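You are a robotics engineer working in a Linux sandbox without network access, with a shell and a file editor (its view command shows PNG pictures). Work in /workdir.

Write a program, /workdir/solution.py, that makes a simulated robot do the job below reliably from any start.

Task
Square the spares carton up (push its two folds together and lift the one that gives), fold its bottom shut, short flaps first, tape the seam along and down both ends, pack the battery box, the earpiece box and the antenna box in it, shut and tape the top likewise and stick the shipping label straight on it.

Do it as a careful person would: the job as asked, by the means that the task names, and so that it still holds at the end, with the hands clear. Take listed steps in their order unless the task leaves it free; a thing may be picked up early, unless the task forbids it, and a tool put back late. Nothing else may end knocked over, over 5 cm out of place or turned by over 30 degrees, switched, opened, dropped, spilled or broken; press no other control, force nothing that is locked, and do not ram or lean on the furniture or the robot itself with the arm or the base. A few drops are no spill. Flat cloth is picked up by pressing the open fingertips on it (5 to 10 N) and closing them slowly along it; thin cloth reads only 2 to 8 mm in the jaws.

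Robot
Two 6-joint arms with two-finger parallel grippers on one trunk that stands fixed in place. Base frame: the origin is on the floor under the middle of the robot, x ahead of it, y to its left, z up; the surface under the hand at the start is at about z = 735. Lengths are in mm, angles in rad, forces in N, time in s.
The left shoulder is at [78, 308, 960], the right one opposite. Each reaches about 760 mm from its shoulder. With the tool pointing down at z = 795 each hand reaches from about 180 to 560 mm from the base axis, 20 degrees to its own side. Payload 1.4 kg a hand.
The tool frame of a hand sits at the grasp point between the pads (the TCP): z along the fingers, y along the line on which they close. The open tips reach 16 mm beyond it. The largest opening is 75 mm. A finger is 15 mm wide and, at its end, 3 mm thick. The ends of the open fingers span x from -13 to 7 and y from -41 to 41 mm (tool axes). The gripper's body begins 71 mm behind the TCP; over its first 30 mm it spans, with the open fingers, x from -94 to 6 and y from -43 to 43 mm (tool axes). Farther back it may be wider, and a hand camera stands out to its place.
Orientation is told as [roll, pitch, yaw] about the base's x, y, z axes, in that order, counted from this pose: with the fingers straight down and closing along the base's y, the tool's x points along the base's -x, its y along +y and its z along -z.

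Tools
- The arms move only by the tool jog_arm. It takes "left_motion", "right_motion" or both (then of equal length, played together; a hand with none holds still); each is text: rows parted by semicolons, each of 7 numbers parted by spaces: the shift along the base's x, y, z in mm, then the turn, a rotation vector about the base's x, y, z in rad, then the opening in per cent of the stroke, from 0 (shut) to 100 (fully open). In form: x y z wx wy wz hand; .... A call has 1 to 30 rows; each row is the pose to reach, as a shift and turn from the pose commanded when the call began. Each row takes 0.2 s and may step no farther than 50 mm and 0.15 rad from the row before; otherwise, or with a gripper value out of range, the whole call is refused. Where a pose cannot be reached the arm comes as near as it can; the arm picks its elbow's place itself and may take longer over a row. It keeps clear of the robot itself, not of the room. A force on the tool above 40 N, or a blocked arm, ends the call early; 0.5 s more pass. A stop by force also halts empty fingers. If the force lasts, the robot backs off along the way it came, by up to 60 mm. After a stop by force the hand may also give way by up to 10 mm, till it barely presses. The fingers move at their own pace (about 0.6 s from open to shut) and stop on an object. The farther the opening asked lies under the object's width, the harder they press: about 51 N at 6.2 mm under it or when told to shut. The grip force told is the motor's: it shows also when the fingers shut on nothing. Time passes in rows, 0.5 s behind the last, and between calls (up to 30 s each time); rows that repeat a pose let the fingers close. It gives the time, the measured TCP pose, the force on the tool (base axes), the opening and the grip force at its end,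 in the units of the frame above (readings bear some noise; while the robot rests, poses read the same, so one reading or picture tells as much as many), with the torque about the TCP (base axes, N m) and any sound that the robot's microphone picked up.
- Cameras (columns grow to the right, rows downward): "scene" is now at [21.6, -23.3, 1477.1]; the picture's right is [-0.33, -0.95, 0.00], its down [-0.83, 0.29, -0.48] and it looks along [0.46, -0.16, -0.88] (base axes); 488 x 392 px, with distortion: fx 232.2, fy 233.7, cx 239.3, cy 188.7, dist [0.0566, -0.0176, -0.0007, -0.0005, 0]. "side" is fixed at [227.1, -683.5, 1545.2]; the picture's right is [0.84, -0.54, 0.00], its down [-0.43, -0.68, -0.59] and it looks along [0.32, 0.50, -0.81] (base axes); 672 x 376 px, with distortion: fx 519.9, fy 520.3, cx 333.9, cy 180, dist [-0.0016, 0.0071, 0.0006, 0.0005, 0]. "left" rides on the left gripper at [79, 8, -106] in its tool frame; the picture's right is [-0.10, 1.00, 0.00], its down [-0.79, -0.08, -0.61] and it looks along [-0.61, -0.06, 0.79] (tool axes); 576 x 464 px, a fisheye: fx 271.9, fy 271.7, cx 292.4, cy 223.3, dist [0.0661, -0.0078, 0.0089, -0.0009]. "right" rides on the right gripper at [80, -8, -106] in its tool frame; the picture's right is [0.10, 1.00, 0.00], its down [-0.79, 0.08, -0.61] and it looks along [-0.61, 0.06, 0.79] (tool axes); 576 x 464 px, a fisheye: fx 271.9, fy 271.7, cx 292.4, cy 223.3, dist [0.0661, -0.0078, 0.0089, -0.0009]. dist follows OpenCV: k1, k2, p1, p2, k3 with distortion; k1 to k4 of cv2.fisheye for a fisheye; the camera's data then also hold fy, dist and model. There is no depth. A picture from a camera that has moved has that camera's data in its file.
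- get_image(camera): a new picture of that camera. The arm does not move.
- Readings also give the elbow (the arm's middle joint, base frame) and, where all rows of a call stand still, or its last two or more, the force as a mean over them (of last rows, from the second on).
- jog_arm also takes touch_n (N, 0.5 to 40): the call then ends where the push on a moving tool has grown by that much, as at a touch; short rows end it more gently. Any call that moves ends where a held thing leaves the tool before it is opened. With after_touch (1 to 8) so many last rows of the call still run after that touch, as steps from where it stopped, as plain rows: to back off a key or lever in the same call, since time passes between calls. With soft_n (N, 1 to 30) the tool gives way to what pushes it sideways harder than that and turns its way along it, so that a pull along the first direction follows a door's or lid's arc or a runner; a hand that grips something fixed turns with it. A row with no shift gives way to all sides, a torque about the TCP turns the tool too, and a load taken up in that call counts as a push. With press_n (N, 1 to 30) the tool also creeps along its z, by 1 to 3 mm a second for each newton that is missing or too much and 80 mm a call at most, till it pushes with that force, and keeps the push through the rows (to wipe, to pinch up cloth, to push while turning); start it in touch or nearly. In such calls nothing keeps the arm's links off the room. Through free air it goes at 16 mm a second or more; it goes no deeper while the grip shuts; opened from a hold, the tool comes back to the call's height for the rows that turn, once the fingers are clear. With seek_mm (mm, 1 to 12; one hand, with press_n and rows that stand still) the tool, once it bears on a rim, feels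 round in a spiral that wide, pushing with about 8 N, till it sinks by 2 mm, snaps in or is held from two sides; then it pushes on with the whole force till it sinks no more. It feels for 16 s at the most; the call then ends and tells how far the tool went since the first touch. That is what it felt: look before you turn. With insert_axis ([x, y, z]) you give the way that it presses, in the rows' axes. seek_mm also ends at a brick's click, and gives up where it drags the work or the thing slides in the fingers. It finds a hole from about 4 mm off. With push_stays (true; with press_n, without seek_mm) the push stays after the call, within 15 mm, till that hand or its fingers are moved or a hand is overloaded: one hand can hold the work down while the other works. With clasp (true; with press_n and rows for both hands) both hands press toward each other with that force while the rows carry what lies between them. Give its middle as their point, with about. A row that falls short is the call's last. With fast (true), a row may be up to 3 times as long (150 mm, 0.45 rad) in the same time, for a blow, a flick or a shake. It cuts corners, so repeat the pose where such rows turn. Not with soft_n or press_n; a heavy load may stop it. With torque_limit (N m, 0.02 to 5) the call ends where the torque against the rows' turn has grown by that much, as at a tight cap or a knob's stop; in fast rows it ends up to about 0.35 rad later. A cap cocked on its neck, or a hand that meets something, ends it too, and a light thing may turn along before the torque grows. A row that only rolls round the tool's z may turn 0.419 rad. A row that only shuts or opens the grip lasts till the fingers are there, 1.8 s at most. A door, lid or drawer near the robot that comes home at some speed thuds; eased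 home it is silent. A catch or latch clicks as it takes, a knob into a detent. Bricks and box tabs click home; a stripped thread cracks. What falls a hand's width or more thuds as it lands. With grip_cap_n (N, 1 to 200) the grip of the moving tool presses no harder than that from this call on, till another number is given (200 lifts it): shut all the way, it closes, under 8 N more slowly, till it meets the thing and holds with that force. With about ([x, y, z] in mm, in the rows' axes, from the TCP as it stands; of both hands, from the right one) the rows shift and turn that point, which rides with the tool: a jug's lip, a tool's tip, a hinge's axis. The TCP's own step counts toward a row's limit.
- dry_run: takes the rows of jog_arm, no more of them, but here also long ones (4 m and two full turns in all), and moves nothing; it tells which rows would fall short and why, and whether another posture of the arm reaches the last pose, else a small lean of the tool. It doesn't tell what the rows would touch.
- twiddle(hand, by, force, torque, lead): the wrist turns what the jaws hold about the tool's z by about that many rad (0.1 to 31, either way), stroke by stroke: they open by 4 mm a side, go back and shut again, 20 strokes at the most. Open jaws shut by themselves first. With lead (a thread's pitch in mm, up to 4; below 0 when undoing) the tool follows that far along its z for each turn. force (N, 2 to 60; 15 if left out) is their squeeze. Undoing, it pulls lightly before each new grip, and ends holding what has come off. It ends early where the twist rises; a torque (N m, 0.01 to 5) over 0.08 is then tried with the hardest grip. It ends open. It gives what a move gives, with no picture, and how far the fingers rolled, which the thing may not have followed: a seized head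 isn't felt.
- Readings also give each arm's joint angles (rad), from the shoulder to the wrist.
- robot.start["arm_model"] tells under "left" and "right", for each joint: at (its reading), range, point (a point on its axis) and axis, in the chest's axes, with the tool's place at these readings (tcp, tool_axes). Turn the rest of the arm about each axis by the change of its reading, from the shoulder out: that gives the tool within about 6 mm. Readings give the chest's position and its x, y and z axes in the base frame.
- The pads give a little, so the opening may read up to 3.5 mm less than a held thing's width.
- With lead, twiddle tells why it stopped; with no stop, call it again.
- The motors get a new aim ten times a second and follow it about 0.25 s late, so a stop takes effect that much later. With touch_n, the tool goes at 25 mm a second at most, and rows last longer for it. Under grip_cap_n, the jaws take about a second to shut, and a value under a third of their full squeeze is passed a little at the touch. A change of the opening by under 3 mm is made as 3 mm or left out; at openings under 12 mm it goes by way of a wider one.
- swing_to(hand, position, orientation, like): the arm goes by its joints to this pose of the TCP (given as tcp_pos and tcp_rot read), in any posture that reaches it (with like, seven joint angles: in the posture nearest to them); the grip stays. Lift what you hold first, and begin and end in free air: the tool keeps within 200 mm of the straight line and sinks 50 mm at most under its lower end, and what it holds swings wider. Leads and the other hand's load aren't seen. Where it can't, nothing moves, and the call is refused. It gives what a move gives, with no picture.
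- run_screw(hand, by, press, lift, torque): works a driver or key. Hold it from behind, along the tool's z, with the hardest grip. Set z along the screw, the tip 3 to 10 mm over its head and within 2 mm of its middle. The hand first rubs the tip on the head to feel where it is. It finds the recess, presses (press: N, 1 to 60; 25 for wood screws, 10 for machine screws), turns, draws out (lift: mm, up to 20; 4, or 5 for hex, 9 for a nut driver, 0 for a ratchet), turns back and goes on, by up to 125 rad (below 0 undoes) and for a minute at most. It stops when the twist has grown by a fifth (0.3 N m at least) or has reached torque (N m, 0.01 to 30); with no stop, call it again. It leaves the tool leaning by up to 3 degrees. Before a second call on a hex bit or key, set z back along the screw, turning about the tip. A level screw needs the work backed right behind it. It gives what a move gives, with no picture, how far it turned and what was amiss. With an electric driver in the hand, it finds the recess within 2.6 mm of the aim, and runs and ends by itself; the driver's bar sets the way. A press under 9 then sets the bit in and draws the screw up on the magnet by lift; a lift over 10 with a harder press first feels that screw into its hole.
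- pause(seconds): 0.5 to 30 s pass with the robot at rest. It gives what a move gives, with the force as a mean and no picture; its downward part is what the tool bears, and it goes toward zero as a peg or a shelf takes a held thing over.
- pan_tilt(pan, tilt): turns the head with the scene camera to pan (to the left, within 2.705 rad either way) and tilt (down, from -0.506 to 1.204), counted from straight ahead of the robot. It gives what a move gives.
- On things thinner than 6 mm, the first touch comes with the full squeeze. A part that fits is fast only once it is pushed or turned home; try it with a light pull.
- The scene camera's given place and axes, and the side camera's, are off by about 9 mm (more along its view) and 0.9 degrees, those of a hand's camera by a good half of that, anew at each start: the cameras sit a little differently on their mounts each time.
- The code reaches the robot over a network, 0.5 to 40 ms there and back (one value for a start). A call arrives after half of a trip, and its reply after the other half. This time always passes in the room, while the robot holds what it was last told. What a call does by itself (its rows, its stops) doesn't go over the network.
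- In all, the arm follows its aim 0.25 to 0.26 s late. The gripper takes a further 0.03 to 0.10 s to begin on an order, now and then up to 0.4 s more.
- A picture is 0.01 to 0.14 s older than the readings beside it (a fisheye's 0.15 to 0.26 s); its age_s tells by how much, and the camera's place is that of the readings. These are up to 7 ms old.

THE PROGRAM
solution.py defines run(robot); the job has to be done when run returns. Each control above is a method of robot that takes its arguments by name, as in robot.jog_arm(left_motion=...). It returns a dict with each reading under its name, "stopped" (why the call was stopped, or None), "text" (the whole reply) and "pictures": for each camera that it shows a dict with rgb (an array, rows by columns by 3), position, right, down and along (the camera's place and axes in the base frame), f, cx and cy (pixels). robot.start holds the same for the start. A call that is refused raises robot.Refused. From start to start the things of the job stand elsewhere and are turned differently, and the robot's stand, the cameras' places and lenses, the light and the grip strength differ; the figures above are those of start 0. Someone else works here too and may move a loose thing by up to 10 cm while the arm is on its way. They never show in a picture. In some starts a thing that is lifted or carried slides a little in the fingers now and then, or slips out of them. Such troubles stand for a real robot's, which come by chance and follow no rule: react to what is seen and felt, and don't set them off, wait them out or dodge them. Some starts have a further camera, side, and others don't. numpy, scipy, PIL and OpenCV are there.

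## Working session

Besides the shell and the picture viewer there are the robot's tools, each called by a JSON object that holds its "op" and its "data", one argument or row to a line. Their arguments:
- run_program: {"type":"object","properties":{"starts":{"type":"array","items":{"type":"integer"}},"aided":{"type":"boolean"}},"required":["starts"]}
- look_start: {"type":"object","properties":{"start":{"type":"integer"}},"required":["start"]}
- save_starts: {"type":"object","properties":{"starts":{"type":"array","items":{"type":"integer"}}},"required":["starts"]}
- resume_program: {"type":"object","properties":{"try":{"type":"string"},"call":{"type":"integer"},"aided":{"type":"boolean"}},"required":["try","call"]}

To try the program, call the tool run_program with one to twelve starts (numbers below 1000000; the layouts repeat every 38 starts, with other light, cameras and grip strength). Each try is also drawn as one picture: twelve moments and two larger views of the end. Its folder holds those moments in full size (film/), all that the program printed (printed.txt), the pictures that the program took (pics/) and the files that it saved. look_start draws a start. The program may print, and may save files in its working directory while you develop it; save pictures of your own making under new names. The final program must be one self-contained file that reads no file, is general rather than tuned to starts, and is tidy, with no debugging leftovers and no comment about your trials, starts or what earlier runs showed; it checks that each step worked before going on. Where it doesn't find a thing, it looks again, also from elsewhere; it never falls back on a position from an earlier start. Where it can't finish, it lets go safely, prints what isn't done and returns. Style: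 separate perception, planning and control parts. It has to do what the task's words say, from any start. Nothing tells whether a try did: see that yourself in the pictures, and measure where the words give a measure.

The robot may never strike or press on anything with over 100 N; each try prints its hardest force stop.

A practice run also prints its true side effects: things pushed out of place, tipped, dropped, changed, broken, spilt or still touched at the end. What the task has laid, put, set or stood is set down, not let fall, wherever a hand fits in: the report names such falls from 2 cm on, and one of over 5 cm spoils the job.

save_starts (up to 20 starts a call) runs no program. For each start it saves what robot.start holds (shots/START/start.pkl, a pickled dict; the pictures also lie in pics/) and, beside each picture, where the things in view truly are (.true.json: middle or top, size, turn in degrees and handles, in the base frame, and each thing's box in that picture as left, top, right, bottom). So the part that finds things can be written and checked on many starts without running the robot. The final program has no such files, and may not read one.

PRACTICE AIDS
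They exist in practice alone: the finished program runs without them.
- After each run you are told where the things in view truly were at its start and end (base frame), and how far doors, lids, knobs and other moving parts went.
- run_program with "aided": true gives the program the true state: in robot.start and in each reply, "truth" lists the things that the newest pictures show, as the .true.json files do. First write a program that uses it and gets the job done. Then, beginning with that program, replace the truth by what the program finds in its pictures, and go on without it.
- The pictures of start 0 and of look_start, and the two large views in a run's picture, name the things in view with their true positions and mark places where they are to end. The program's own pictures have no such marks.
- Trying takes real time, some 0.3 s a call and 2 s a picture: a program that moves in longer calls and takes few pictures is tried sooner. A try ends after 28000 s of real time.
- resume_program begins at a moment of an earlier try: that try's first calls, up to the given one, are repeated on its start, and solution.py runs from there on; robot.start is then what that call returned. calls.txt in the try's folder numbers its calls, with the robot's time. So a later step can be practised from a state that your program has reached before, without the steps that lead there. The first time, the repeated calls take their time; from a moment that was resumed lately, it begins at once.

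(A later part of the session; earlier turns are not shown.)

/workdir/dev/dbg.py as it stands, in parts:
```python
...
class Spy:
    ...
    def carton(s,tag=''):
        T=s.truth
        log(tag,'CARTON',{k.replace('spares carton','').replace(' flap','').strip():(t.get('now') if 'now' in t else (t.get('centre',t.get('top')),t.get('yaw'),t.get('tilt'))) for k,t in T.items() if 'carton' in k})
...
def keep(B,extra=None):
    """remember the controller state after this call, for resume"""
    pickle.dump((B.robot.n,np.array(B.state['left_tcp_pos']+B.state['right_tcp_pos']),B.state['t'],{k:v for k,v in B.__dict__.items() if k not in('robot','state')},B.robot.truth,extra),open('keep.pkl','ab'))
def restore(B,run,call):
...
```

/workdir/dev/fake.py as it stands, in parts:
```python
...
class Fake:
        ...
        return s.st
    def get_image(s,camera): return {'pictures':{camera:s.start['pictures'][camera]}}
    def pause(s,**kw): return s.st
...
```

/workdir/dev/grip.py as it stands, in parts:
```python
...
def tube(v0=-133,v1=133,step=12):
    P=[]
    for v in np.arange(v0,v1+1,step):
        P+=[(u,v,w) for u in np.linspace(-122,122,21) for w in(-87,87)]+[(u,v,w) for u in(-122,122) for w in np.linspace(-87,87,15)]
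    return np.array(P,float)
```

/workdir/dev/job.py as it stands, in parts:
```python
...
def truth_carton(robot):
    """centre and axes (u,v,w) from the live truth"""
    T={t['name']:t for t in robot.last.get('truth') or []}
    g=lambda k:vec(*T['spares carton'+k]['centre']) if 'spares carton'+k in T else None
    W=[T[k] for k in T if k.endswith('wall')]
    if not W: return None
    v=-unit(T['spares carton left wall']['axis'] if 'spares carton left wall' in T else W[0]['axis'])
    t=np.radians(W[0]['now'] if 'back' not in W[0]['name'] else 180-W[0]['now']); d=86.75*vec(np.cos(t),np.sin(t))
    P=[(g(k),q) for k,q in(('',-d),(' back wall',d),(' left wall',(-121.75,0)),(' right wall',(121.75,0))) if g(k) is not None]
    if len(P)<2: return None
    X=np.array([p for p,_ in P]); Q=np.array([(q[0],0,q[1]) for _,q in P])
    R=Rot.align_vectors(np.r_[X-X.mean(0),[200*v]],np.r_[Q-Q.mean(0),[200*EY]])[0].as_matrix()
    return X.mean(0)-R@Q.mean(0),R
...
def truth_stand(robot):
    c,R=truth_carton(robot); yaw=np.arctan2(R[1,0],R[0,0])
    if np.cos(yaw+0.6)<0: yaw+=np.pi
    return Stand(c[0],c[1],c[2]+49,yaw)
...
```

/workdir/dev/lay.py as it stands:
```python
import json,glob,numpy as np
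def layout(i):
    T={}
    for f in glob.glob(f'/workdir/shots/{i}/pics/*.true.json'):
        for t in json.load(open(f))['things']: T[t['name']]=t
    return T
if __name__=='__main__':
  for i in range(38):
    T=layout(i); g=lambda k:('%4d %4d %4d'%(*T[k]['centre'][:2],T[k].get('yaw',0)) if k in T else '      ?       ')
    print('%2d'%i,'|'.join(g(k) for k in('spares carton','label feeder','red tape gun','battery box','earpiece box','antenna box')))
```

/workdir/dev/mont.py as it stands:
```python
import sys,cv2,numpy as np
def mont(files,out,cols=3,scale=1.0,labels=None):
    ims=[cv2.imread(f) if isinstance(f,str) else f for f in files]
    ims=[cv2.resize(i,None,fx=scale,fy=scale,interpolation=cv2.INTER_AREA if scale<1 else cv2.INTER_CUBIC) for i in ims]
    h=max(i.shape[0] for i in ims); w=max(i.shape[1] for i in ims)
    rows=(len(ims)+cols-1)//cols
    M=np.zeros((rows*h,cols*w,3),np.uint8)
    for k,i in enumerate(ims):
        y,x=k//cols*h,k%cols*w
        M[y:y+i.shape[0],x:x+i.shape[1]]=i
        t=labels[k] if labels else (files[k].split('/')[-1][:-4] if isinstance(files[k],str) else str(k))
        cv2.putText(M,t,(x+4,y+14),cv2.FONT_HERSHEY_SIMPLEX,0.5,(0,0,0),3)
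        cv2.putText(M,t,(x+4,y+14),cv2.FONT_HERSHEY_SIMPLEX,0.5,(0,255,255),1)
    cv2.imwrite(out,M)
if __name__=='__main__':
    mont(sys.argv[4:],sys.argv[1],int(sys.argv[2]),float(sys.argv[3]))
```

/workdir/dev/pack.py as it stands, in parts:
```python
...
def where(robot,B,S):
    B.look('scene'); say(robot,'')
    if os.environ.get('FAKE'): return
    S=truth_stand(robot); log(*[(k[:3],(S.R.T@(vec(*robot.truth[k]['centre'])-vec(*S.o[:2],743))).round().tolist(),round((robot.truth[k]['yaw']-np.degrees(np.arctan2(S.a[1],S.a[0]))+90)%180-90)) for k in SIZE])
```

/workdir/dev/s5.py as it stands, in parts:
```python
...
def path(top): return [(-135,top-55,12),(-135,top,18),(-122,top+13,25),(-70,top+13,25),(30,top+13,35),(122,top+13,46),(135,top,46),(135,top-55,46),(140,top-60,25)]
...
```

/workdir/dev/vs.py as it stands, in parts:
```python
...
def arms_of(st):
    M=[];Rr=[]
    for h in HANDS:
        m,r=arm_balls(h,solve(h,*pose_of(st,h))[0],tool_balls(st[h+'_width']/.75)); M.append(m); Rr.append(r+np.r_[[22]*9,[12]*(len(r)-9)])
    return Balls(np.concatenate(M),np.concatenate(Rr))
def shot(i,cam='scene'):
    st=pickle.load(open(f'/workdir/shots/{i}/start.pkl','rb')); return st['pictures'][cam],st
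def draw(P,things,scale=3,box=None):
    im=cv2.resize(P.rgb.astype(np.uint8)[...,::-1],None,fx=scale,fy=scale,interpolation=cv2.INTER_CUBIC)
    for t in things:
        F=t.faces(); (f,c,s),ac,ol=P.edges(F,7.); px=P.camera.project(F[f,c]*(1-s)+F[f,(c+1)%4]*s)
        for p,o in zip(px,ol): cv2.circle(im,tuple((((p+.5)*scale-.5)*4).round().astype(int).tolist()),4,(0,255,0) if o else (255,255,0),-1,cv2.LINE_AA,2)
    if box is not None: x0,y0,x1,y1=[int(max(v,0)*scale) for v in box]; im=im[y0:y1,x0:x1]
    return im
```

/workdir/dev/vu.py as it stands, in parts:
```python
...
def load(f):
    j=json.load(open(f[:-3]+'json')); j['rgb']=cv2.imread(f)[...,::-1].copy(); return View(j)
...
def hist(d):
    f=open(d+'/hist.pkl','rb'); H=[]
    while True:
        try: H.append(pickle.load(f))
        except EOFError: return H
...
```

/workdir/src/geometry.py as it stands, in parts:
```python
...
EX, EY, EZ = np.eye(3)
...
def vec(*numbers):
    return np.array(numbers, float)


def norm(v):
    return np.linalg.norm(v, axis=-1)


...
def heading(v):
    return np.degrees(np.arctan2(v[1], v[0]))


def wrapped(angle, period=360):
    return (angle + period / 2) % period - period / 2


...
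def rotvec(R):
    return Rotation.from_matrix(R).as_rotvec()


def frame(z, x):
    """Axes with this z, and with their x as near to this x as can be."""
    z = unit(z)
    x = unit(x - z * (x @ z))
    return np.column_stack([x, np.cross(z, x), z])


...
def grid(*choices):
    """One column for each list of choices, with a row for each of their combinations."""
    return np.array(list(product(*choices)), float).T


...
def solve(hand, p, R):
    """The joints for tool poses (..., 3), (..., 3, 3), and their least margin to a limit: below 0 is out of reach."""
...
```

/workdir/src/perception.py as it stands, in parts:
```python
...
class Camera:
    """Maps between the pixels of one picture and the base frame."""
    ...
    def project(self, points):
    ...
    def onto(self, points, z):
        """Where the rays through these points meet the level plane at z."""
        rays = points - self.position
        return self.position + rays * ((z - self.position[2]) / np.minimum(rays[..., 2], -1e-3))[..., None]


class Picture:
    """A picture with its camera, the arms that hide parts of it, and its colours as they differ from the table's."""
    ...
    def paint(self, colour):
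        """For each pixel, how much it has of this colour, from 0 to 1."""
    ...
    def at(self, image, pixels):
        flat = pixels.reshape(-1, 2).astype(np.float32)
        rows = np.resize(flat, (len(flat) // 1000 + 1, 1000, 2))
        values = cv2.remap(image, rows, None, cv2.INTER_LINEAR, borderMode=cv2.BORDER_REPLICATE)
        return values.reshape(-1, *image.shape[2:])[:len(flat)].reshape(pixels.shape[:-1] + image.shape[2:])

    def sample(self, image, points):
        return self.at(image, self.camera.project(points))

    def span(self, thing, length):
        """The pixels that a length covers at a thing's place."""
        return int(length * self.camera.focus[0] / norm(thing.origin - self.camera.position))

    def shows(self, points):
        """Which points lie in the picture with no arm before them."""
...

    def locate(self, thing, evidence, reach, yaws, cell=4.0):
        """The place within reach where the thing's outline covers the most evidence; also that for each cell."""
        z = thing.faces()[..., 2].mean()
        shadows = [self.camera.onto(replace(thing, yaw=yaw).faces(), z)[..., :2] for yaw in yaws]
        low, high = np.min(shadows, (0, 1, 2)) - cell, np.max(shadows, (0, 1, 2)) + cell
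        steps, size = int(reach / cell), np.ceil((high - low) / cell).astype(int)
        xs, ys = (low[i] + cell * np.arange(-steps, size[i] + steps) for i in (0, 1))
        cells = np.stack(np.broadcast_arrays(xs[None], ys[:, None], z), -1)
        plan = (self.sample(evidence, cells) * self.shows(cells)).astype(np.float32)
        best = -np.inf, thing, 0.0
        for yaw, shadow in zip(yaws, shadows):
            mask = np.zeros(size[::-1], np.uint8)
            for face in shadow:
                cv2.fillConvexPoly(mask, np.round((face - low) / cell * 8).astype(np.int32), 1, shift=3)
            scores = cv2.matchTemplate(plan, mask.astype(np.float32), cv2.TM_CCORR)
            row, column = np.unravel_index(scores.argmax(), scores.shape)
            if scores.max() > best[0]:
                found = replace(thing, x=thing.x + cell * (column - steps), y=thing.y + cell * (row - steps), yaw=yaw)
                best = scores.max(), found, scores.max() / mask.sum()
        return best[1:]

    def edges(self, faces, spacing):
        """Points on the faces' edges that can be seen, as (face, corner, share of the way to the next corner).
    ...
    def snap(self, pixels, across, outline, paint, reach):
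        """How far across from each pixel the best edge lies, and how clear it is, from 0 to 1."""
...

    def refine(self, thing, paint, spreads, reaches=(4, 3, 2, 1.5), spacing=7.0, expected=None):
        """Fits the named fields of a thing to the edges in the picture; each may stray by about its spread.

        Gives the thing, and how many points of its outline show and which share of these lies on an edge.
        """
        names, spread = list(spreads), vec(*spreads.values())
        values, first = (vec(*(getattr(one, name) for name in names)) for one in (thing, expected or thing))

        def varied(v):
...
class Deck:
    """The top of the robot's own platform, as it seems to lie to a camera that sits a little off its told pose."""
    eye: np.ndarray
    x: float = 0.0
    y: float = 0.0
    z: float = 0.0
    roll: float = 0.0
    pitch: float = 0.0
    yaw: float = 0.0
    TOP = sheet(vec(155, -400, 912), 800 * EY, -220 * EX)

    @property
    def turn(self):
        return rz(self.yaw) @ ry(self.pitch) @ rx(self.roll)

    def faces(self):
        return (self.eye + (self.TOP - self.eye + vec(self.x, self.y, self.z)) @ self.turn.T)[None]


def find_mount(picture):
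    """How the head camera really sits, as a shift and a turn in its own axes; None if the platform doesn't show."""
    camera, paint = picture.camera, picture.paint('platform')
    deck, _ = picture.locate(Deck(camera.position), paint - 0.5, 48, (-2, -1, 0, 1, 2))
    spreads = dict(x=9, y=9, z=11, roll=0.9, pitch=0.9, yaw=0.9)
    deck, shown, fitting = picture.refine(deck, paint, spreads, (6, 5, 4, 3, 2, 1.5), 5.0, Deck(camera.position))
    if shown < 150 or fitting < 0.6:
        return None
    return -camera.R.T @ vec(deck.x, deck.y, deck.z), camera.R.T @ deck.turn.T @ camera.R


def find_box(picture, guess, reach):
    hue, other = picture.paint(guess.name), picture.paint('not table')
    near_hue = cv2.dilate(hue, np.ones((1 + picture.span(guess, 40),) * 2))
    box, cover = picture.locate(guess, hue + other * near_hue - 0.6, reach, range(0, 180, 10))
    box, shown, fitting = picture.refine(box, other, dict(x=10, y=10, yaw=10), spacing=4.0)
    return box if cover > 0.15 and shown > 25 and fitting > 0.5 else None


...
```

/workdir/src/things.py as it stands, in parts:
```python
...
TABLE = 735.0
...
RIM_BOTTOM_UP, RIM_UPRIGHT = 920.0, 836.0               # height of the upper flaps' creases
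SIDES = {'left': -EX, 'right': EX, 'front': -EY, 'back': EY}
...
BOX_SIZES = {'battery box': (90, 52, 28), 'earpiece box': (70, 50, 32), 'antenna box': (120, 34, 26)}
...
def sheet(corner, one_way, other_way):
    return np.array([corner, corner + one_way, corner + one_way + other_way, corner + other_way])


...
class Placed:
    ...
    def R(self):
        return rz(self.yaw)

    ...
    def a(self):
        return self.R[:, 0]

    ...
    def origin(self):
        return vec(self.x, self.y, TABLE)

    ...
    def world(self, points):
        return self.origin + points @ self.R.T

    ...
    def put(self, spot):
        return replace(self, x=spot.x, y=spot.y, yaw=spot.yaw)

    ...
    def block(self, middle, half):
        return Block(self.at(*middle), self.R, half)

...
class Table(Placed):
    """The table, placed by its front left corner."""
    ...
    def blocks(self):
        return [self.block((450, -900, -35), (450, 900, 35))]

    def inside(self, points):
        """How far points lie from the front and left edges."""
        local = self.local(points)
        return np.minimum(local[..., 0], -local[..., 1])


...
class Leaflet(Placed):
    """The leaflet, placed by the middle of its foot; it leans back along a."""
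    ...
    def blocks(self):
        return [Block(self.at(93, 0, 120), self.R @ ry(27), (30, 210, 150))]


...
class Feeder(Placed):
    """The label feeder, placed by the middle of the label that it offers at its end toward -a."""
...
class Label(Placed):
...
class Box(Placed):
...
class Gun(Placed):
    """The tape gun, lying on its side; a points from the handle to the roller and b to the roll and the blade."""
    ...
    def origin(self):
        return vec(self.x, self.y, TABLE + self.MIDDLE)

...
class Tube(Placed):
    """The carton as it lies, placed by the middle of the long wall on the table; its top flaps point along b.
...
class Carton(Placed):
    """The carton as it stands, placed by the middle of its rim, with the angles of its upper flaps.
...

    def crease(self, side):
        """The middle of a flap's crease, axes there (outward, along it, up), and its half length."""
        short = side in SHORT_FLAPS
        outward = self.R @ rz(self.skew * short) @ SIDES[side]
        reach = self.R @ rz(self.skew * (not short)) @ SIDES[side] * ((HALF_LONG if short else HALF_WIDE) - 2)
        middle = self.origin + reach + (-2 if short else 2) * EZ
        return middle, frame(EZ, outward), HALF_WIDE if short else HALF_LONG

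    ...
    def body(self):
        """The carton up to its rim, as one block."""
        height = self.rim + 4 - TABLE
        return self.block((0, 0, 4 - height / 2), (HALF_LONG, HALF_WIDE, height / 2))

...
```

```bash
cd /workdir; cat > /tmp/t.py <<'E'
import sys,time; sys.path[:0]=['/workdir/dev']
from vs import *
ims=[]
for i in (5,15,21,24):
    data,st=shot(i); A=arms_of(st); P=Picture(data,A); camera, paint = P.camera, P.paint('platform')
    deck, _ = P.locate(Deck(camera.position), paint - 0.5, 48, (-2, -1, 0, 1, 2)); d0=deck
    deck, shown, fitting = P.refine(deck, paint, dict(x=9, y=9, z=11, roll=0.9, pitch=0.9, yaw=0.9), (6, 5, 4, 3, 2, 1.5), 5.0, Deck(camera.position)); print(d0.x,d0.y,d0.yaw,deck,shown,fitting)
    ims.append(draw(P,[deck],1.6))
    ims.append(cv2.resize((np.dstack([np.maximum(P.paint('battery box'),P.paint('white')*.4),np.maximum(P.paint('earpiece box'),P.paint('dark')*.4),np.maximum(P.paint('antenna box'),paint*.5)])*255).astype(np.uint8),None,fx=1.6,fy=1.6))
mont(ims[0::2][:2]+ims[1::2][:2]+ims[0::2][2:],'/workdir/v/a.png',2,1)
E
python3 /tmp/t.py
```

```text
-16.0 -4.0 0 Deck(eye=array([  28.5,    0.5, 1479.9]), x=-3.5414484956777343, y=-0.12422152909457237, z=-1.272129020735038, roll=0.04414550516887927, pitch=0.3651540896987418, yaw=-0.2845875086921633) 148 0.5540540540540541
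4.0 4.0 -1 Deck(eye=array([  26. ,   14.2, 1478.9]), x=3.2208960550605514, y=3.8518714813370973, z=-0.31381757385132697, roll=0.36904514647220477, pitch=-0.28364100262980807, yaw=-0.07111453706434961) 282 0.624113475177305
-8.0 8.0 1 Deck(eye=array([  19.3,  -25.6, 1475.8]), x=-3.9137353497325345, y=3.320108662180014, z=-0.43696103801711156, roll=-0.0536644073872414, pitch=0.24198453340601395, yaw=-0.20295756031300982) 227 0.9030837004405287
4.0 -16.0 0 Deck(eye=array([  29.7,    4.3, 1481.2]), x=2.4755134856777308, y=-4.550528052808173, z=-3.819676728810943, roll=-0.6649149515170354, pitch=-0.35818687806620964, yaw=0.1351888467310922) 147 0.9183673469387755
```

View /workdir/v/a.png

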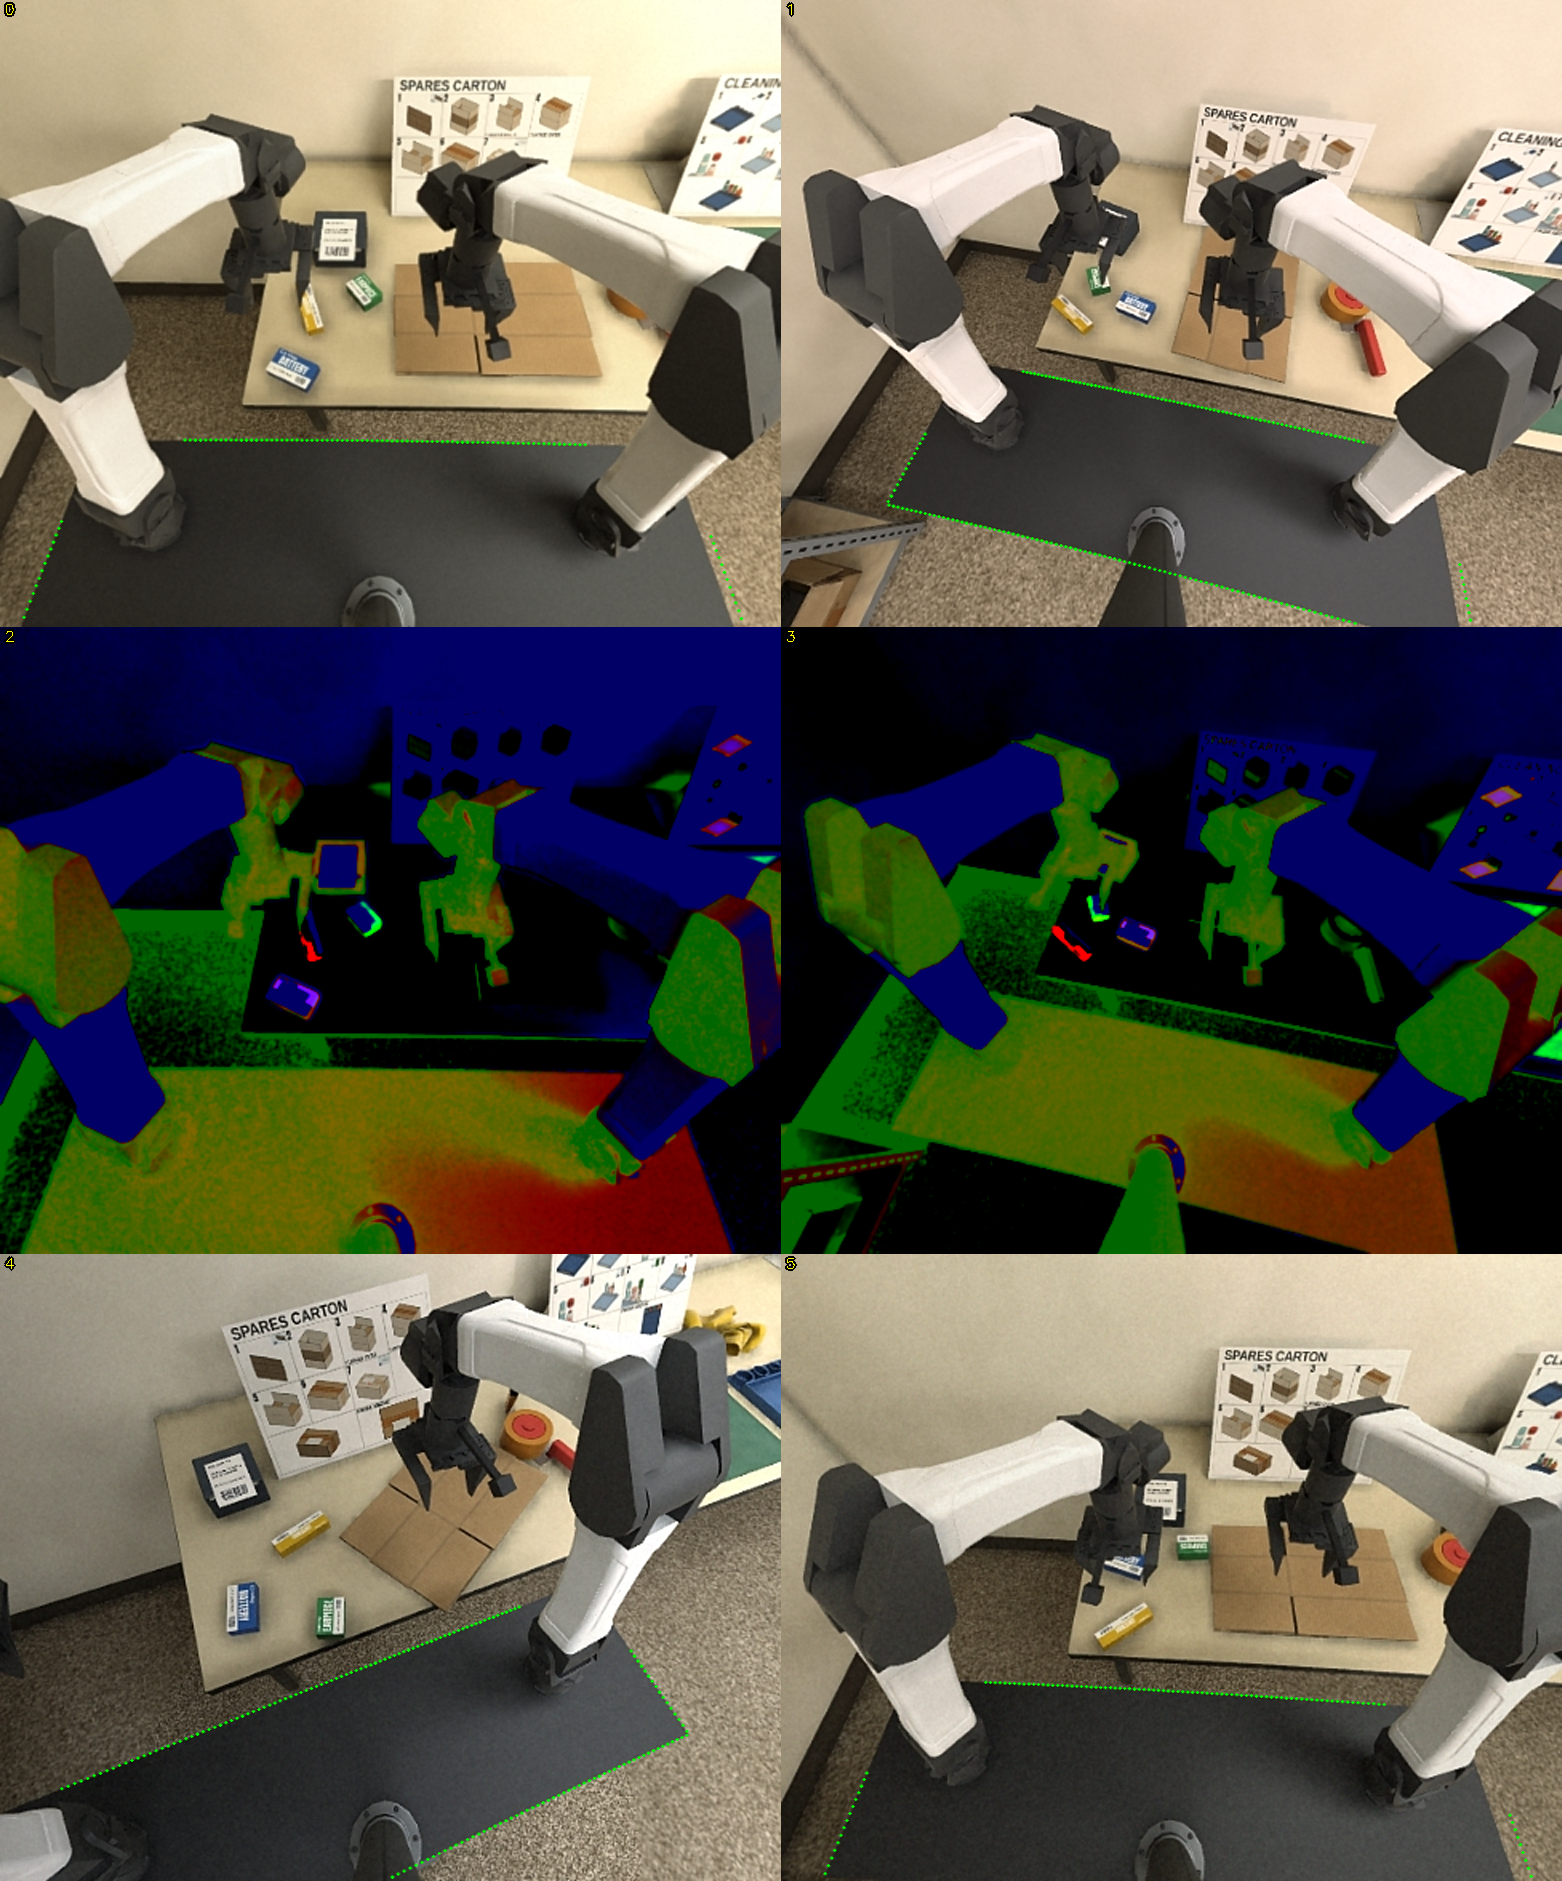

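```bash
cd /workdir/src; python3 - <<'E'
s=open('/workdir/src/perception.py').read()
s=s.replace("TOP = sheet(vec(155, -400, 912), 800 * EY, -220 * EX)","TOP = sheet(vec(155, -390, 914), 780 * EY, -220 * EX)")
s=s.replace('''yaws, cell=4.0):
        """The place within reach where the thing's outline covers the most evidence; also that for each cell."""''','''yaws, table=None, cell=4.0):
        """The place within reach, and on the table, where the thing covers the most evidence; also that a cell."""''')
s=s.replace('''        best = -np.inf, thing, 0.0
''','''        shifts = cell * np.dstack(np.meshgrid(*[np.arange(-steps, steps + 1)] * 2, [0]))
        allowed = True if table is None else table.inside(thing.origin + shifts) > 0
        best = -np.inf, thing, 0.0
''')
s=s.replace("scores = cv2.matchTemplate(plan, mask.astype(np.float32), cv2.TM_CCORR)","scores = np.where(allowed, cv2.matchTemplate(plan, mask.astype(np.float32), cv2.TM_CCORR), -1e9)")
s=s.replace("found = replace(thing, x=thing.x + cell * (column - steps), y=thing.y + cell * (row - steps), yaw=yaw)\n                best = scores.max(), found, scores.max() / mask.sum()",
"x, y = thing.origin[:2] + shifts[row, column, :2]\n                best = scores.max(), replace(thing, x=x, y=y, yaw=yaw), scores.max() / mask.sum()")
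s=s.replace("x, y = thing.origin[:2] + shifts","x, y = vec(thing.x, thing.y) + shifts")
s=s[:s.index("def find_box")]
s+='''def find_table(picture):
    """The table by its front and left edges, where the picture gets darker."""
    def edge(lines, outward):
        shown = picture.shows(lines)
        level = np.where(shown, picture.sample(picture.paint('table'), lines), np.nan)
        falls = np.nansum(level[:-4] - level[4:], 1) / (5 + shown[4:].sum(1))
        return lines[2 + falls.argmax(), 0] @ np.abs(outward)

    front = edge(grid(range(420, 190, -3), range(-450, 120, 6), [TABLE]).T.reshape(77, -1, 3), -EX)
    left = edge(grid(front + np.arange(10, 150, 4), range(90, 540, 3), [TABLE]).T.reshape(-1, 150, 3).swapaxes(0, 1), EY)
    table, shown, fitting = picture.refine(Table(front, left, 0), picture.paint('table'), dict(x=10, y=10, yaw=3), (6, 4, 2))
    return table if shown > 50 and fitting > 0.25 else None


def find_leaflet(picture, table):
    """The leaflet by its foot: white above it, and none of that before or beside it."""
    white = picture.paint('white')
    along, across = grid(np.linspace(-205, 205, 30), (10, 20))
    ends, up = grid((-1, 1), np.linspace(10, 70, 15))
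    inner = np.r_[np.c_[0.45 * across, along, 0.89 * across], np.c_[0.45 * up, 200 * ends, 0.89 * up]]
    outer = np.r_[np.c_[-across, along, 0 * across], np.c_[0.45 * up, 222 * ends, 0.89 * up]]
    x, y, yaw = grid(table.x + np.arange(330, 600, 10), table.y + np.arange(-680, -300, 12), range(-16, 17, 4))
    inner, outer = (np.c_[x, y, 0 * x + TABLE][:, None] + p @ np.swapaxes(rz(yaw), 1, 2) for p in (inner, outer))
    score = ((picture.sample(white, inner) - picture.sample(white, outer)) * picture.shows(outer)).mean(1)
    best = score.argmax()
    leaflet = Leaflet(x[best], y[best], yaw[best])
    return picture.refine(leaflet, white, dict(x=10, y=10, yaw=4), (4, 2))[0] if score[best] > 0.15 else None


def find_box(picture, guess, reach, table):
    hue, other = picture.paint(guess.name), picture.paint('not table')
    near_hue = cv2.dilate(hue, np.ones((1 + picture.span(guess, 70),) * 2))
    box, cover = picture.locate(guess, hue + other * near_hue - 0.55, reach, range(0, 180, 10), table)
    box, shown, fitting = picture.refine(box, other, dict(x=10, y=10, yaw=10), spacing=4.0)
    return box if cover > 0.15 and shown > 25 and fitting > 0.5 else None


def find_feeder(picture, guess, reach, table):
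    """The feeder by the white label in its dark frame."""
    white, dark = picture.paint('white'), picture.paint('dark')
    near_white, near_dark = (cv2.dilate(paint, np.ones((1 + picture.span(guess, 90),) * 2)) for paint in (white, dark))
    evidence = (2 * dark * near_white + white * near_dark) - 0.7
    feeder, cover = picture.locate(guess, evidence, reach, range(-45, 46, 10), replace(table, y=table.y - 40))
    label, _ = picture.locate(Label(feeder.x, feeder.y, 0), white - 0.3, 40, range(-48, 49, 6), cell=3.0)
    label, shown, fitting = picture.refine(label, white, dict(x=10, y=10, yaw=10), spacing=4.0)
    return feeder.put(label) if cover > 0.1 and shown > 40 and fitting > 0.5 else None


def find_gun(picture, guess, reach, yaws, table):
    paint = picture.paint('gun')
    gun, cover = picture.locate(guess, paint - 0.5, reach, yaws, table)
    gun, shown, fitting = picture.refine(gun, paint, dict(x=10, y=10, yaw=8), spacing=5.0)
    return gun if cover > 0.12 and shown > 30 and fitting > 0.4 else None


def find_flat(picture, guess, reach, yaws, table):
    """The flat carton. The slots between its upper flaps are dark, and lie nearer to the fold at -a."""
    brown = picture.paint('brown')
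    flat, cover = picture.locate(guess, brown - 0.5, reach, yaws, table, 6.0)
    flat, shown, fitting = picture.refine(flat, brown, dict(x=10, y=10, yaw=5), (5, 3, 2, 1.5))
    if cover < 0.15 or shown < 60 or fitting < 0.5:
        return None
    x, y = flat.at(Tube.WALL)[:2]
    along, across = grid(range(40, 61, 2), np.r_[-128:-56:4, 60:132:4])

    def slots(tube):
        points = tube.world(np.c_[along, across, 0 * along + 13]).reshape(11, -1, 3)
        light = picture.sample(picture.light, points)
        return ((np.median(light, 0) - light.min(0)) * picture.shows(points).all(0)).sum()

    return max(flat, replace(flat, x=x, y=y, yaw=wrapped(flat.yaw + 180)), key=slots)
'''
s=s.replace("    eye: np.ndarray\n","    origin: np.ndarray\n").replace("self.eye","self.origin")
open('/workdir/src/perception.py','w').write(s)
E
cat > /tmp/t.py <<'E'
import sys,time; sys.path[:0]=['/workdir/dev']
from vs import *
E={};ims=[];M=[]
def err(k,o,t,dy=0,per=180):
    if o is None: return ' %s --'%k
    if t is None: return ' %s ok'%k
    e=vec(o.x-t['centre'][0],o.y-t['centre'][1],wrapped(o.yaw-t['yaw']-dy,per)); E.setdefault(k,[]).append(e); return ' %s %d,%d,%d'%(k,*e.round())
for i in range(58):
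    t0=time.time(); data,st=shot(i); A=arms_of(st); P=Picture(data,A); m=find_mount(P); T=layout(i)
    if m is None: print(i,'no mount'); continue
    M.append(np.r_[-P.camera.R@m[0],np.degrees(P.camera.R@rotvec(m[1]))]); P=Picture(data,A,m); out=''; got=[]
    tb=find_table(P)
    if tb is None: print(i,'no table'); continue
    lf=find_leaflet(P,tb); out+='T %d,%d,%.1f '%(tb.x,tb.y,tb.yaw)+('L %d,%d,%d'%(lf.x,lf.y,lf.yaw) if lf else 'L --')
    for k in BOX_SIZES: out+=err(k[:3],find_box(P,Box(470,110,0,k),280,tb),T[k])
    out+=err('lab',find_feeder(P,Feeder(640,130,0),200,tb),T['shipping label'],90)
    out+=err('gun',find_gun(P,Gun(480,-530,0),160,range(-30,51,8),tb),T.get('red tape gun'))
    out+=err('car',find_flat(P,Tube(440,-170,-90),200,range(-180,0,6),tb),T.get('spares carton'),0,360)
    if i<38: print(i,out,'%.1f'%(time.time()-t0))
for k,e in E.items(): e=np.array(e); print(k,np.median(e,0),1.48*np.median(abs(e-np.median(e,0)),0),len(e))
print(np.mean(M,0).round(2).tolist(),np.std(M,0))
E
python3 /tmp/t.py
```

```text
0 T 306,224,-0.1 L 789,-272,-2 bat 5,6,0 ear 5,6,0 ant 5,6,0 lab 4,6,0 gun -- car -- 2.4
1 no mount
2 T 305,216,-0.0 L 849,-248,2 bat -- ear -- ant 3,2,3 lab -- gun -- car -- 1.4
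3 T 407,226,-0.2 L 998,-281,16 bat -- ear -- ant 8,8,0 lab 8,7,0 gun -- car -- 1.0
4 T 257,369,0.0 L 616,12,18 bat -- ear 7,1,0 ant 6,2,0 lab 7,2,1 gun -- car -- 1.4
5 no mount
6 no mount
7 no mount
8 T 256,222,-0.0 L 597,-215,2 bat -- ear -- ant -- lab -- gun -- car -- 1.5
9 T 257,319,-0.0 L 690,-47,13 bat 6,1,0 ear 7,1,0 ant 6,-2,4 lab 7,2,-1 gun 12,4,2 car 5,0,0 0.8
10 T 308,273,-0.0 L 805,-225,0 bat 9,4,1 ear 11,5,-1 ant -- lab 13,4,1 gun -- car 7,3,1 1.0
11 T 308,224,-0.0 L 787,-338,0 bat 9,5,0 ear 10,7,0 ant 8,7,1 lab 10,6,0 gun -- car 7,6,0 0.8
12 T 262,220,-0.0 L 616,-164,-2 bat -- ear 21,2,-2 ant 12,1,1 lab -- gun -- car -- 0.9
13 T 304,221,-0.0 L 785,-276,0 bat 4,4,0 ear 2,4,-2 ant 0,10,8 lab 0,4,0 gun -- car 1,7,-1 1.1
14 no mount
15 T 259,372,0.1 L 698,-113,-12 bat 10,4,0 ear 10,6,1 ant 6,6,-1 lab -- gun -- car -- 0.9
16 T 255,314,-0.1 L 687,-43,15 bat 1,-1,0 ear 1,-3,1 ant 3,-1,-1 lab -2,-1,0 gun ok car 1,2,0 2.0
17 T 258,272,-0.1 L 700,-31,19 bat 7,4,0 ear 9,4,2 ant 8,4,0 lab -- gun -- car 6,5,0 1.3
18 T 357,174,-0.1 L 729,-251,3 bat 6,6,1 ear 7,6,-1 ant 6,6,0 lab 7,6,0 gun -- car 5,7,1 1.0
19 T 206,268,-0.4 L 566,-177,6 bat -- ear -- ant -- lab -- gun -- car -- 1.1
20 T 307,272,-0.1 L 778,-187,0 bat 8,3,1 ear 7,3,0 ant 6,9,1 lab 8,4,0 gun -- car 4,4,-1 0.8
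21 T 258,224,-0.0 L 660,-85,6 bat 8,5,0 ear 6,6,1 ant 7,6,0 lab 9,6,0 gun -- car 7,4,-1 1.2
22 T 195,219,-0.0 L 548,-244,7 bat -- ear -- ant -- lab 8,3,0 gun -- car -- 0.9
23 T 207,324,0.0 L 698,-173,0 bat 6,6,1 ear 7,5,0 ant 6,14,8 lab 7,6,0 gun -- car 5,6,1 1.3
24 no mount
25 T 256,218,0.0 L 688,-215,6 bat 5,1,0 ear 5,1,-1 ant 5,1,0 lab 5,1,0 gun -- car 5,0,1 0.8
26 no mount
27 T 206,219,-0.2 L 692,-280,0 bat 4,0,-1 ear 6,1,2 ant 5,0,0 lab 4,-1,0 gun -- car 1,3,0 1.3
28 T 254,315,-0.0 L 706,-253,2 bat 2,-1,-1 ear 0,0,1 ant -- lab -1,-1,1 gun -- car 1,2,0 1.0
29 no mount
30 T 257,272,-0.1 L 721,-254,-5 bat 6,3,-1 ear 6,2,-4 ant -- lab 8,4,0 gun -- car 4,4,-1 1.2
31 no mount
32 T 306,320,0.1 L 794,-149,3 bat 6,3,0 ear 9,5,0 ant 6,4,0 lab 14,4,-1 gun -- car -- 0.8
33 T 306,172,-0.0 L 798,-324,0 bat 5,5,0 ear 6,5,2 ant 5,6,0 lab 6,5,0 gun -- car 4,6,-1 1.2
34 T 304,216,-0.1 L 725,-376,6 bat 1,0,-1 ear 1,-1,-1 ant 1,-1,0 lab -2,0,0 gun ok car 0,3,0 0.9
35 T 258,317,-0.0 L 728,-230,-5 bat 8,1,0 ear 7,0,1 ant 9,1,0 lab -- gun -- car 6,0,0 1.4
36 T 257,268,-0.1 L 632,-166,6 bat 6,1,0 ear 6,0,0 ant 6,1,0 lab 7,1,0 gun ok car 5,0,0 1.4
37 T 207,317,0.0 L 670,-209,-6 bat 5,2,0 ear -- ant 6,1,0 lab -- gun -- car 6,0,0 0.9
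38 no mount
53 no mount
bat [ 5.6  3.4 -0.1] [2.6 2.6 0.8] 32
ear [ 6.4  3.9 -0.3] [2.1 3.2 1.2] 34
ant [5.8 4.3 0.3] [2.4 3.7 0.5] 37
lab [7.2 3.8 0.2] [3.9 3.  0.3] 34
gun [11.7  4.   1.6] [0. 0. 0.] 1
car [ 5.1  3.6 -0. ] [2.3 2.9 0.6] 28
[-0.56, -0.14, 1.46, 0.1, -0.38, -0.07] [5.4 5.1 9.9 0.5 0.5 0.5]
```

```bash
cd /workdir; sed -i 's/if shown < 150 or fitting < 0.6:/if shown < 100 or fitting < 0.55:/' src/perception.py; cat > dev/deckfit.py <<'E'
import sys,time; sys.path[:0]=['/workdir/dev']
from vs import *
import perception
def fit(items,p):
    S=[]
    setp=lambda p:setattr(Deck,'TOP',sheet(vec(p[0],-p[2],p[3]),2*p[2]*EY,(p[1]-p[0])*EX)); setp(p)
    for data,st,T in items:
        A=arms_of(st); P0=Picture(data,A); m=find_mount(P0)
        if m is None: continue
        P=Picture(data,A,m); tb=find_table(P); R=[]
        if tb is None: continue
        for k in list(BOX_SIZES)+['shipping label']:
            if k not in T: continue
            t=T[k]; o=find_box(P,Box(*t['centre'][:2],0,k),40,tb) if k in BOX_SIZES else find_feeder(P,Feeder(*t['centre'][:2],0),40,tb)
            if o is not None and norm(o.xy-t['centre'][:2])<20: z=t['centre'][2]+5*(k in BOX_SIZES); R.append(((vec(o.x,o.y,z)-P.camera.position)@P.camera.R,vec(*t['centre'][:2],z)))
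        if R: S.append((data,P0,R))
    def res(p):
        setp(p); out=[];F=[]
        for data,P0,R in S:
            m=find_mount(P0); C=Camera(data,m)
            out.append(np.mean([(C.onto(C.position+C.R@r,t[2])-t)[:2] for r,t in R],0)); F.append(np.r_[m[0],np.degrees(rotvec(m[1]))*10] if m else np.zeros(6))
        out=np.array(out); F=np.array(F); return np.r_[out.ravel(),F.mean(0)*np.sqrt(len(S))*.4],out,F
    for it in range(3):
        r,out,F=res(p); print(p,out.mean(0),out.std(0),F.mean(0),F.std(0),len(S))
        J=np.column_stack([(res(p+d)[0]-res(p-d)[0])/(2*d.sum()) for d in np.eye(4)*2]); w=1/(1+(r/5)**2)
        p=p-np.linalg.solve((J.T*w)@J+np.eye(4)*.05,(J.T*w)@r)
    r,out,F=res(p); print(p,out.mean(0),out.std(0),F.mean(0),F.std(0),np.abs(out).max(0))
if __name__=='__main__': fit([(*shot(i),layout(i)) for i in range(58)],vec(153,-65,395,914))
E
time python3 dev/deckfit.py
```

```text
[153. -65. 395. 914.] [ 1.7 -0.7] [3.3 4.7] [ 2.7 -1.5  3.   0.4 -0.2  0.5] [4.9 4.7 7.8 4.8 4.7 5. ] 52
[152.  -68.  395.9 912.3] [0.3 1.2] [3.2 3.6] [ 2.  -2.5  0.6 -1.2 -0.8  0.8] [4.3 4.9 7.7 5.1 4.3 4.8] 52
[152.6 -68.2 396.4 909.4] [0.2 1.1] [3.  3.2] [ 1.7 -1.5  1.4 -0.6 -0.6  0.8] [4.  4.6 7.9 5.  4.2 4.9] 52
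[152.8 -68.5 396.9 908.3] [0.1 1.2] [3.  3.2] [ 1.6 -1.3  1.4 -0.6 -0.6  0.8] [3.9 4.5 7.9 4.9 4.2 4.9] [ 8.7 17. ]
real	0m55.937s
user	0m58.012s
sys	0m3.696s
```

```bash
cd /workdir/src; python3 - <<'E'
s=open('/workdir/src/perception.py').read()
s=s.replace("TOP = sheet(vec(155, -390, 914), 780 * EY, -220 * EX)","TOP = sheet(vec(153, -396, 910), 792 * EY, -221 * EX)")
s=s.replace('''    def refine(self, thing''','''    def likeness(self, thing, paint):
        """How well the picture bears a thing out, by the paint within its outline and by its edges."""
        faces = thing.faces()
        mask = np.zeros(paint.shape, np.uint8)
        for face in self.camera.project(faces):
            cv2.fillConvexPoly(mask, np.round(face * 8).astype(np.int32), 1, shift=3)
        for pixel, radius in zip(self.camera.project(self.arms.middles), self.spans(self.arms.middles, self.arms.radii)):
            cv2.circle(mask, np.clip(pixel, -9999, 9999).astype(int).tolist(), int(radius), 0, -1)
        (face, corner, share), across, outline = self.edges(faces, 7.0)
        if not len(face):
            return 0.0
        pixels = self.camera.project(faces[face, corner] * (1 - share) + faces[face, (corner + 1) % 4] * share)
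        return ((paint - 0.5) * mask).sum() + 3 * (self.snap(pixels, across, outline, paint, 1.0)[1] - 0.25).sum()

    def refine(self, thing''')
s=s.replace('''    def span(self, thing, length):
        """The pixels that a length covers at a thing's place."""
        return int(length * self.camera.focus[0] / norm(thing.origin - self.camera.position))
''','''    def spans(self, points, lengths):
        """The pixels that lengths cover at these points."""
        seen = (points - self.camera.position) @ self.camera.R
        return lengths * self.camera.focus[0] / np.maximum(norm(seen) if self.camera.fisheye else seen[..., 2], lengths)

    def spread(self, paint, thing, width):
        """The paint, smeared over a width at a thing's place."""
        return cv2.dilate(paint, np.ones((1 + int(self.spans(thing.origin, width)),) * 2))
''')
s=s.replace("near_hue = cv2.dilate(hue, np.ones((1 + picture.span(guess, 70),) * 2))\n    box, cover = picture.locate(guess, hue + other * near_hue - 0.55,","evidence = hue + other * picture.spread(hue, guess, 70) - 0.55\n    box, cover = picture.locate(guess, evidence,")
s=s.replace('''    near_white, near_dark = (cv2.dilate(paint, np.ones((1 + picture.span(guess, 90),) * 2)) for paint in (white, dark))
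    evidence = (2 * dark * near_white + white * near_dark) - 0.7''','''    evidence = 2 * dark * picture.spread(white, guess, 90) + white * picture.spread(dark, guess, 90) - 0.7''')
s+='''

def find_carton(picture, guess, reach, turn, table, doubts):
    """The lying or standing carton. doubts: field -> the values that it may have."""
    brown = picture.paint('brown')
    spreads = dict(x=10, y=10, yaw=5)
    if isinstance(guess, Tube):
        spreads['angle'] = 5
    else:
        spreads.update({side: 1.5 if getattr(guess, side) in (0, 90) else 6 for side in SIDES}, skew=guess.play)
    spreads.update(dict.fromkeys(doubts, 6))
    carton = guess
    for _ in range(2):
        carton, cover = picture.locate(carton, brown - 0.5, reach, carton.yaw + np.linspace(-turn, turn, 9), table)
        for name, values in doubts.items():
            carton = max((replace(carton, **{name: v}) for v in values), key=lambda c: picture.likeness(c, brown))
        reach, turn = 16, min(turn, 6)
    carton, shown, fitting = picture.refine(carton, brown, spreads)
    return carton if cover > 0.1 and shown > 50 and fitting > 0.55 else None
'''
open('/workdir/src/perception.py','w').write(s)
s=open('/workdir/src/things.py').read()
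s=s.replace('''    def faces(self):
        return np.array([block.faces()[1] for block in self.blocks()])
''','''    def faces(self):
        floor = [self.body().faces()[4]] if self.rim == RIM_UPRIGHT else []
        return np.array([block.faces()[1] for block in self.blocks()] + floor)
''').replace('''    def crease(self, side):''','''    @property
    def play(self):
        """About how far it may be out of square: a taped bottom or folded flaps hold it."""
        return 4.0 if self.rim == RIM_BOTTOM_UP and self.left + self.right < 120 else 0.5

    def crease(self, side):''')
open('/workdir/src/things.py','w').write(s)
E
cat > /tmp/t.py <<'E'
import sys,time; sys.path[:0]=['/workdir/dev']
from vs import *
import vu, job as J
class Rb: pass
ims=[]; data,st0=shot(14); mount=None
rng=np.random.default_rng(0)
for run,rim in(('035',920),('039',920),('041',920),('044',920),('052',920),('068',836),('069',836),('070',836)):
    d=glob.glob(f'/workdir/runs/{run}*')[0]; H=[h for h in vu.hist(d)]; fs=sorted(glob.glob(d+'/pics/*scene.png')); st=None; items=[]
    for n,name,kw,r in H:
        if 'left_tcp_pos' in r: st=r
        if name=='get_image' and kw['camera']=='scene': items.append((st,r))
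    fs=fs[-len(items):]
    for k in sorted({len(items)-1,len(items)*2//3}):
        st,r=items[k]
        if st is None: continue
        j=json.load(open(fs[k][:-3]+'json')); j['rgb']=cv2.imread(fs[k])[...,::-1].copy(); A=arms_of(st)
        if mount is None: mount=find_mount(Picture(j,A)); print(mount)
        P=Picture(j,A,mount); rb=Rb(); rb.last=r
        try: S=J.truth_stand(rb)
        except Exception: continue
        if abs(S.o[2]-rim)>8: continue
        T={t['name']:t for t in r['truth']}; w='bottom' if rim==920 else 'top'
        ang=[T.get(f'spares carton {s} {w} flap',{}).get('now',0) for s in(('left','right','back','front') if rim==920 else ('left','right','front','back'))]
        tr=Carton(*S.o[:2],heading(S.a),rim,0,*ang)
        g=replace(tr,x=tr.x+rng.uniform(-60,60),y=tr.y+rng.uniform(-60,60),yaw=tr.yaw+rng.uniform(-12,12),**{s:(0 if getattr(tr,s)<6 else getattr(tr,s)+rng.uniform(-10,10)) for s in SIDES})
        t0=time.time(); c=find_carton(P,g,110,20,None,{s:range(0,91,10) for s in SIDES if getattr(g,s)!=0})
        print(run,k,'%.1f'%(time.time()-t0),None if c is None else (vec(c.x-tr.x,c.y-tr.y,c.yaw-tr.yaw),round(c.skew,1),T.get('spares carton left wall',{}).get('now'),vec(*[getattr(c,s) for s in SIDES]).round(),ang))
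        px=P.camera.project(vec(460,-120,830)); ims.append(draw(P,[c or tr],2.5,(*(px-75),*(px+75))))
mont(ims,'/workdir/v/a.png',5,1)
E
python3 /tmp/t.py
```

```text
None
(array([-2.1,  0. , -2. ]), array([[ 1.,  0., -0.],
       [-0.,  1.,  0.],
       [ 0., -0.,  1.]]))
035 12 0.1 (array([3.8, 1.2, 0.2]), -4.3, 86.6, array([0., 2., 0., 2.]), [0.0, -0.0, 1.1, 0.3])
039 18 0.2 None
039 26 0.3 None
041 10 0.3 None
041 15 0.3 (array([ 0.5, -0.6,  0.1]), -0.0, 89.9, array([81., 48.,  0.,  4.]), [79.2, 78.6, 5.0, 12.7])
044 10 0.4 None
044 14 0.5 (array([1.7, 1.8, 0.7]), -0.1, 90.2, array([92., 72., 87., 90.]), [89.3, 89.3, 82.7, 79.2])
052 2 0.4 None
052 3 0.4 (array([2.5, 1.2, 0.7]), -0.6, 90.4, array([75., 66., -0., 94.]), [90.0, 90.0, 0, 90.2])
068 19 0.1 None
068 28 0.1 (array([2.1, 1.7, 0.5]), -0.8, 90.4, array([1., 2., 1., 2.]), [-0.4, -0.0, 0, -0.3])
069 10 0.3 (array([2.3, 1.4, 0.7]), -1.0, 90.4, array([58., 80.,  1.,  1.]), [60.8, 82.8, 1.2, -0.3])
069 14 0.2 (array([2.3, 1.6, 0.7]), -0.7, 90.4, array([50., 91.,  1.,  1.]), [88.9, 82.8, 1.2, -0.2])
070 26 0.4 (array([ 0.1,  5.4, -0.9]), -0.1, 89.6, array([41., 85., 85., 90.]), [90.1, 90.0, 90.3, 90.3])
070 38 0.5 (array([2.2, 1.6, 0.5]), -0.3, 89.6, array([83., 86., 89., 90.]), [90.0, 90.0, 90.3, 90.2])
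```

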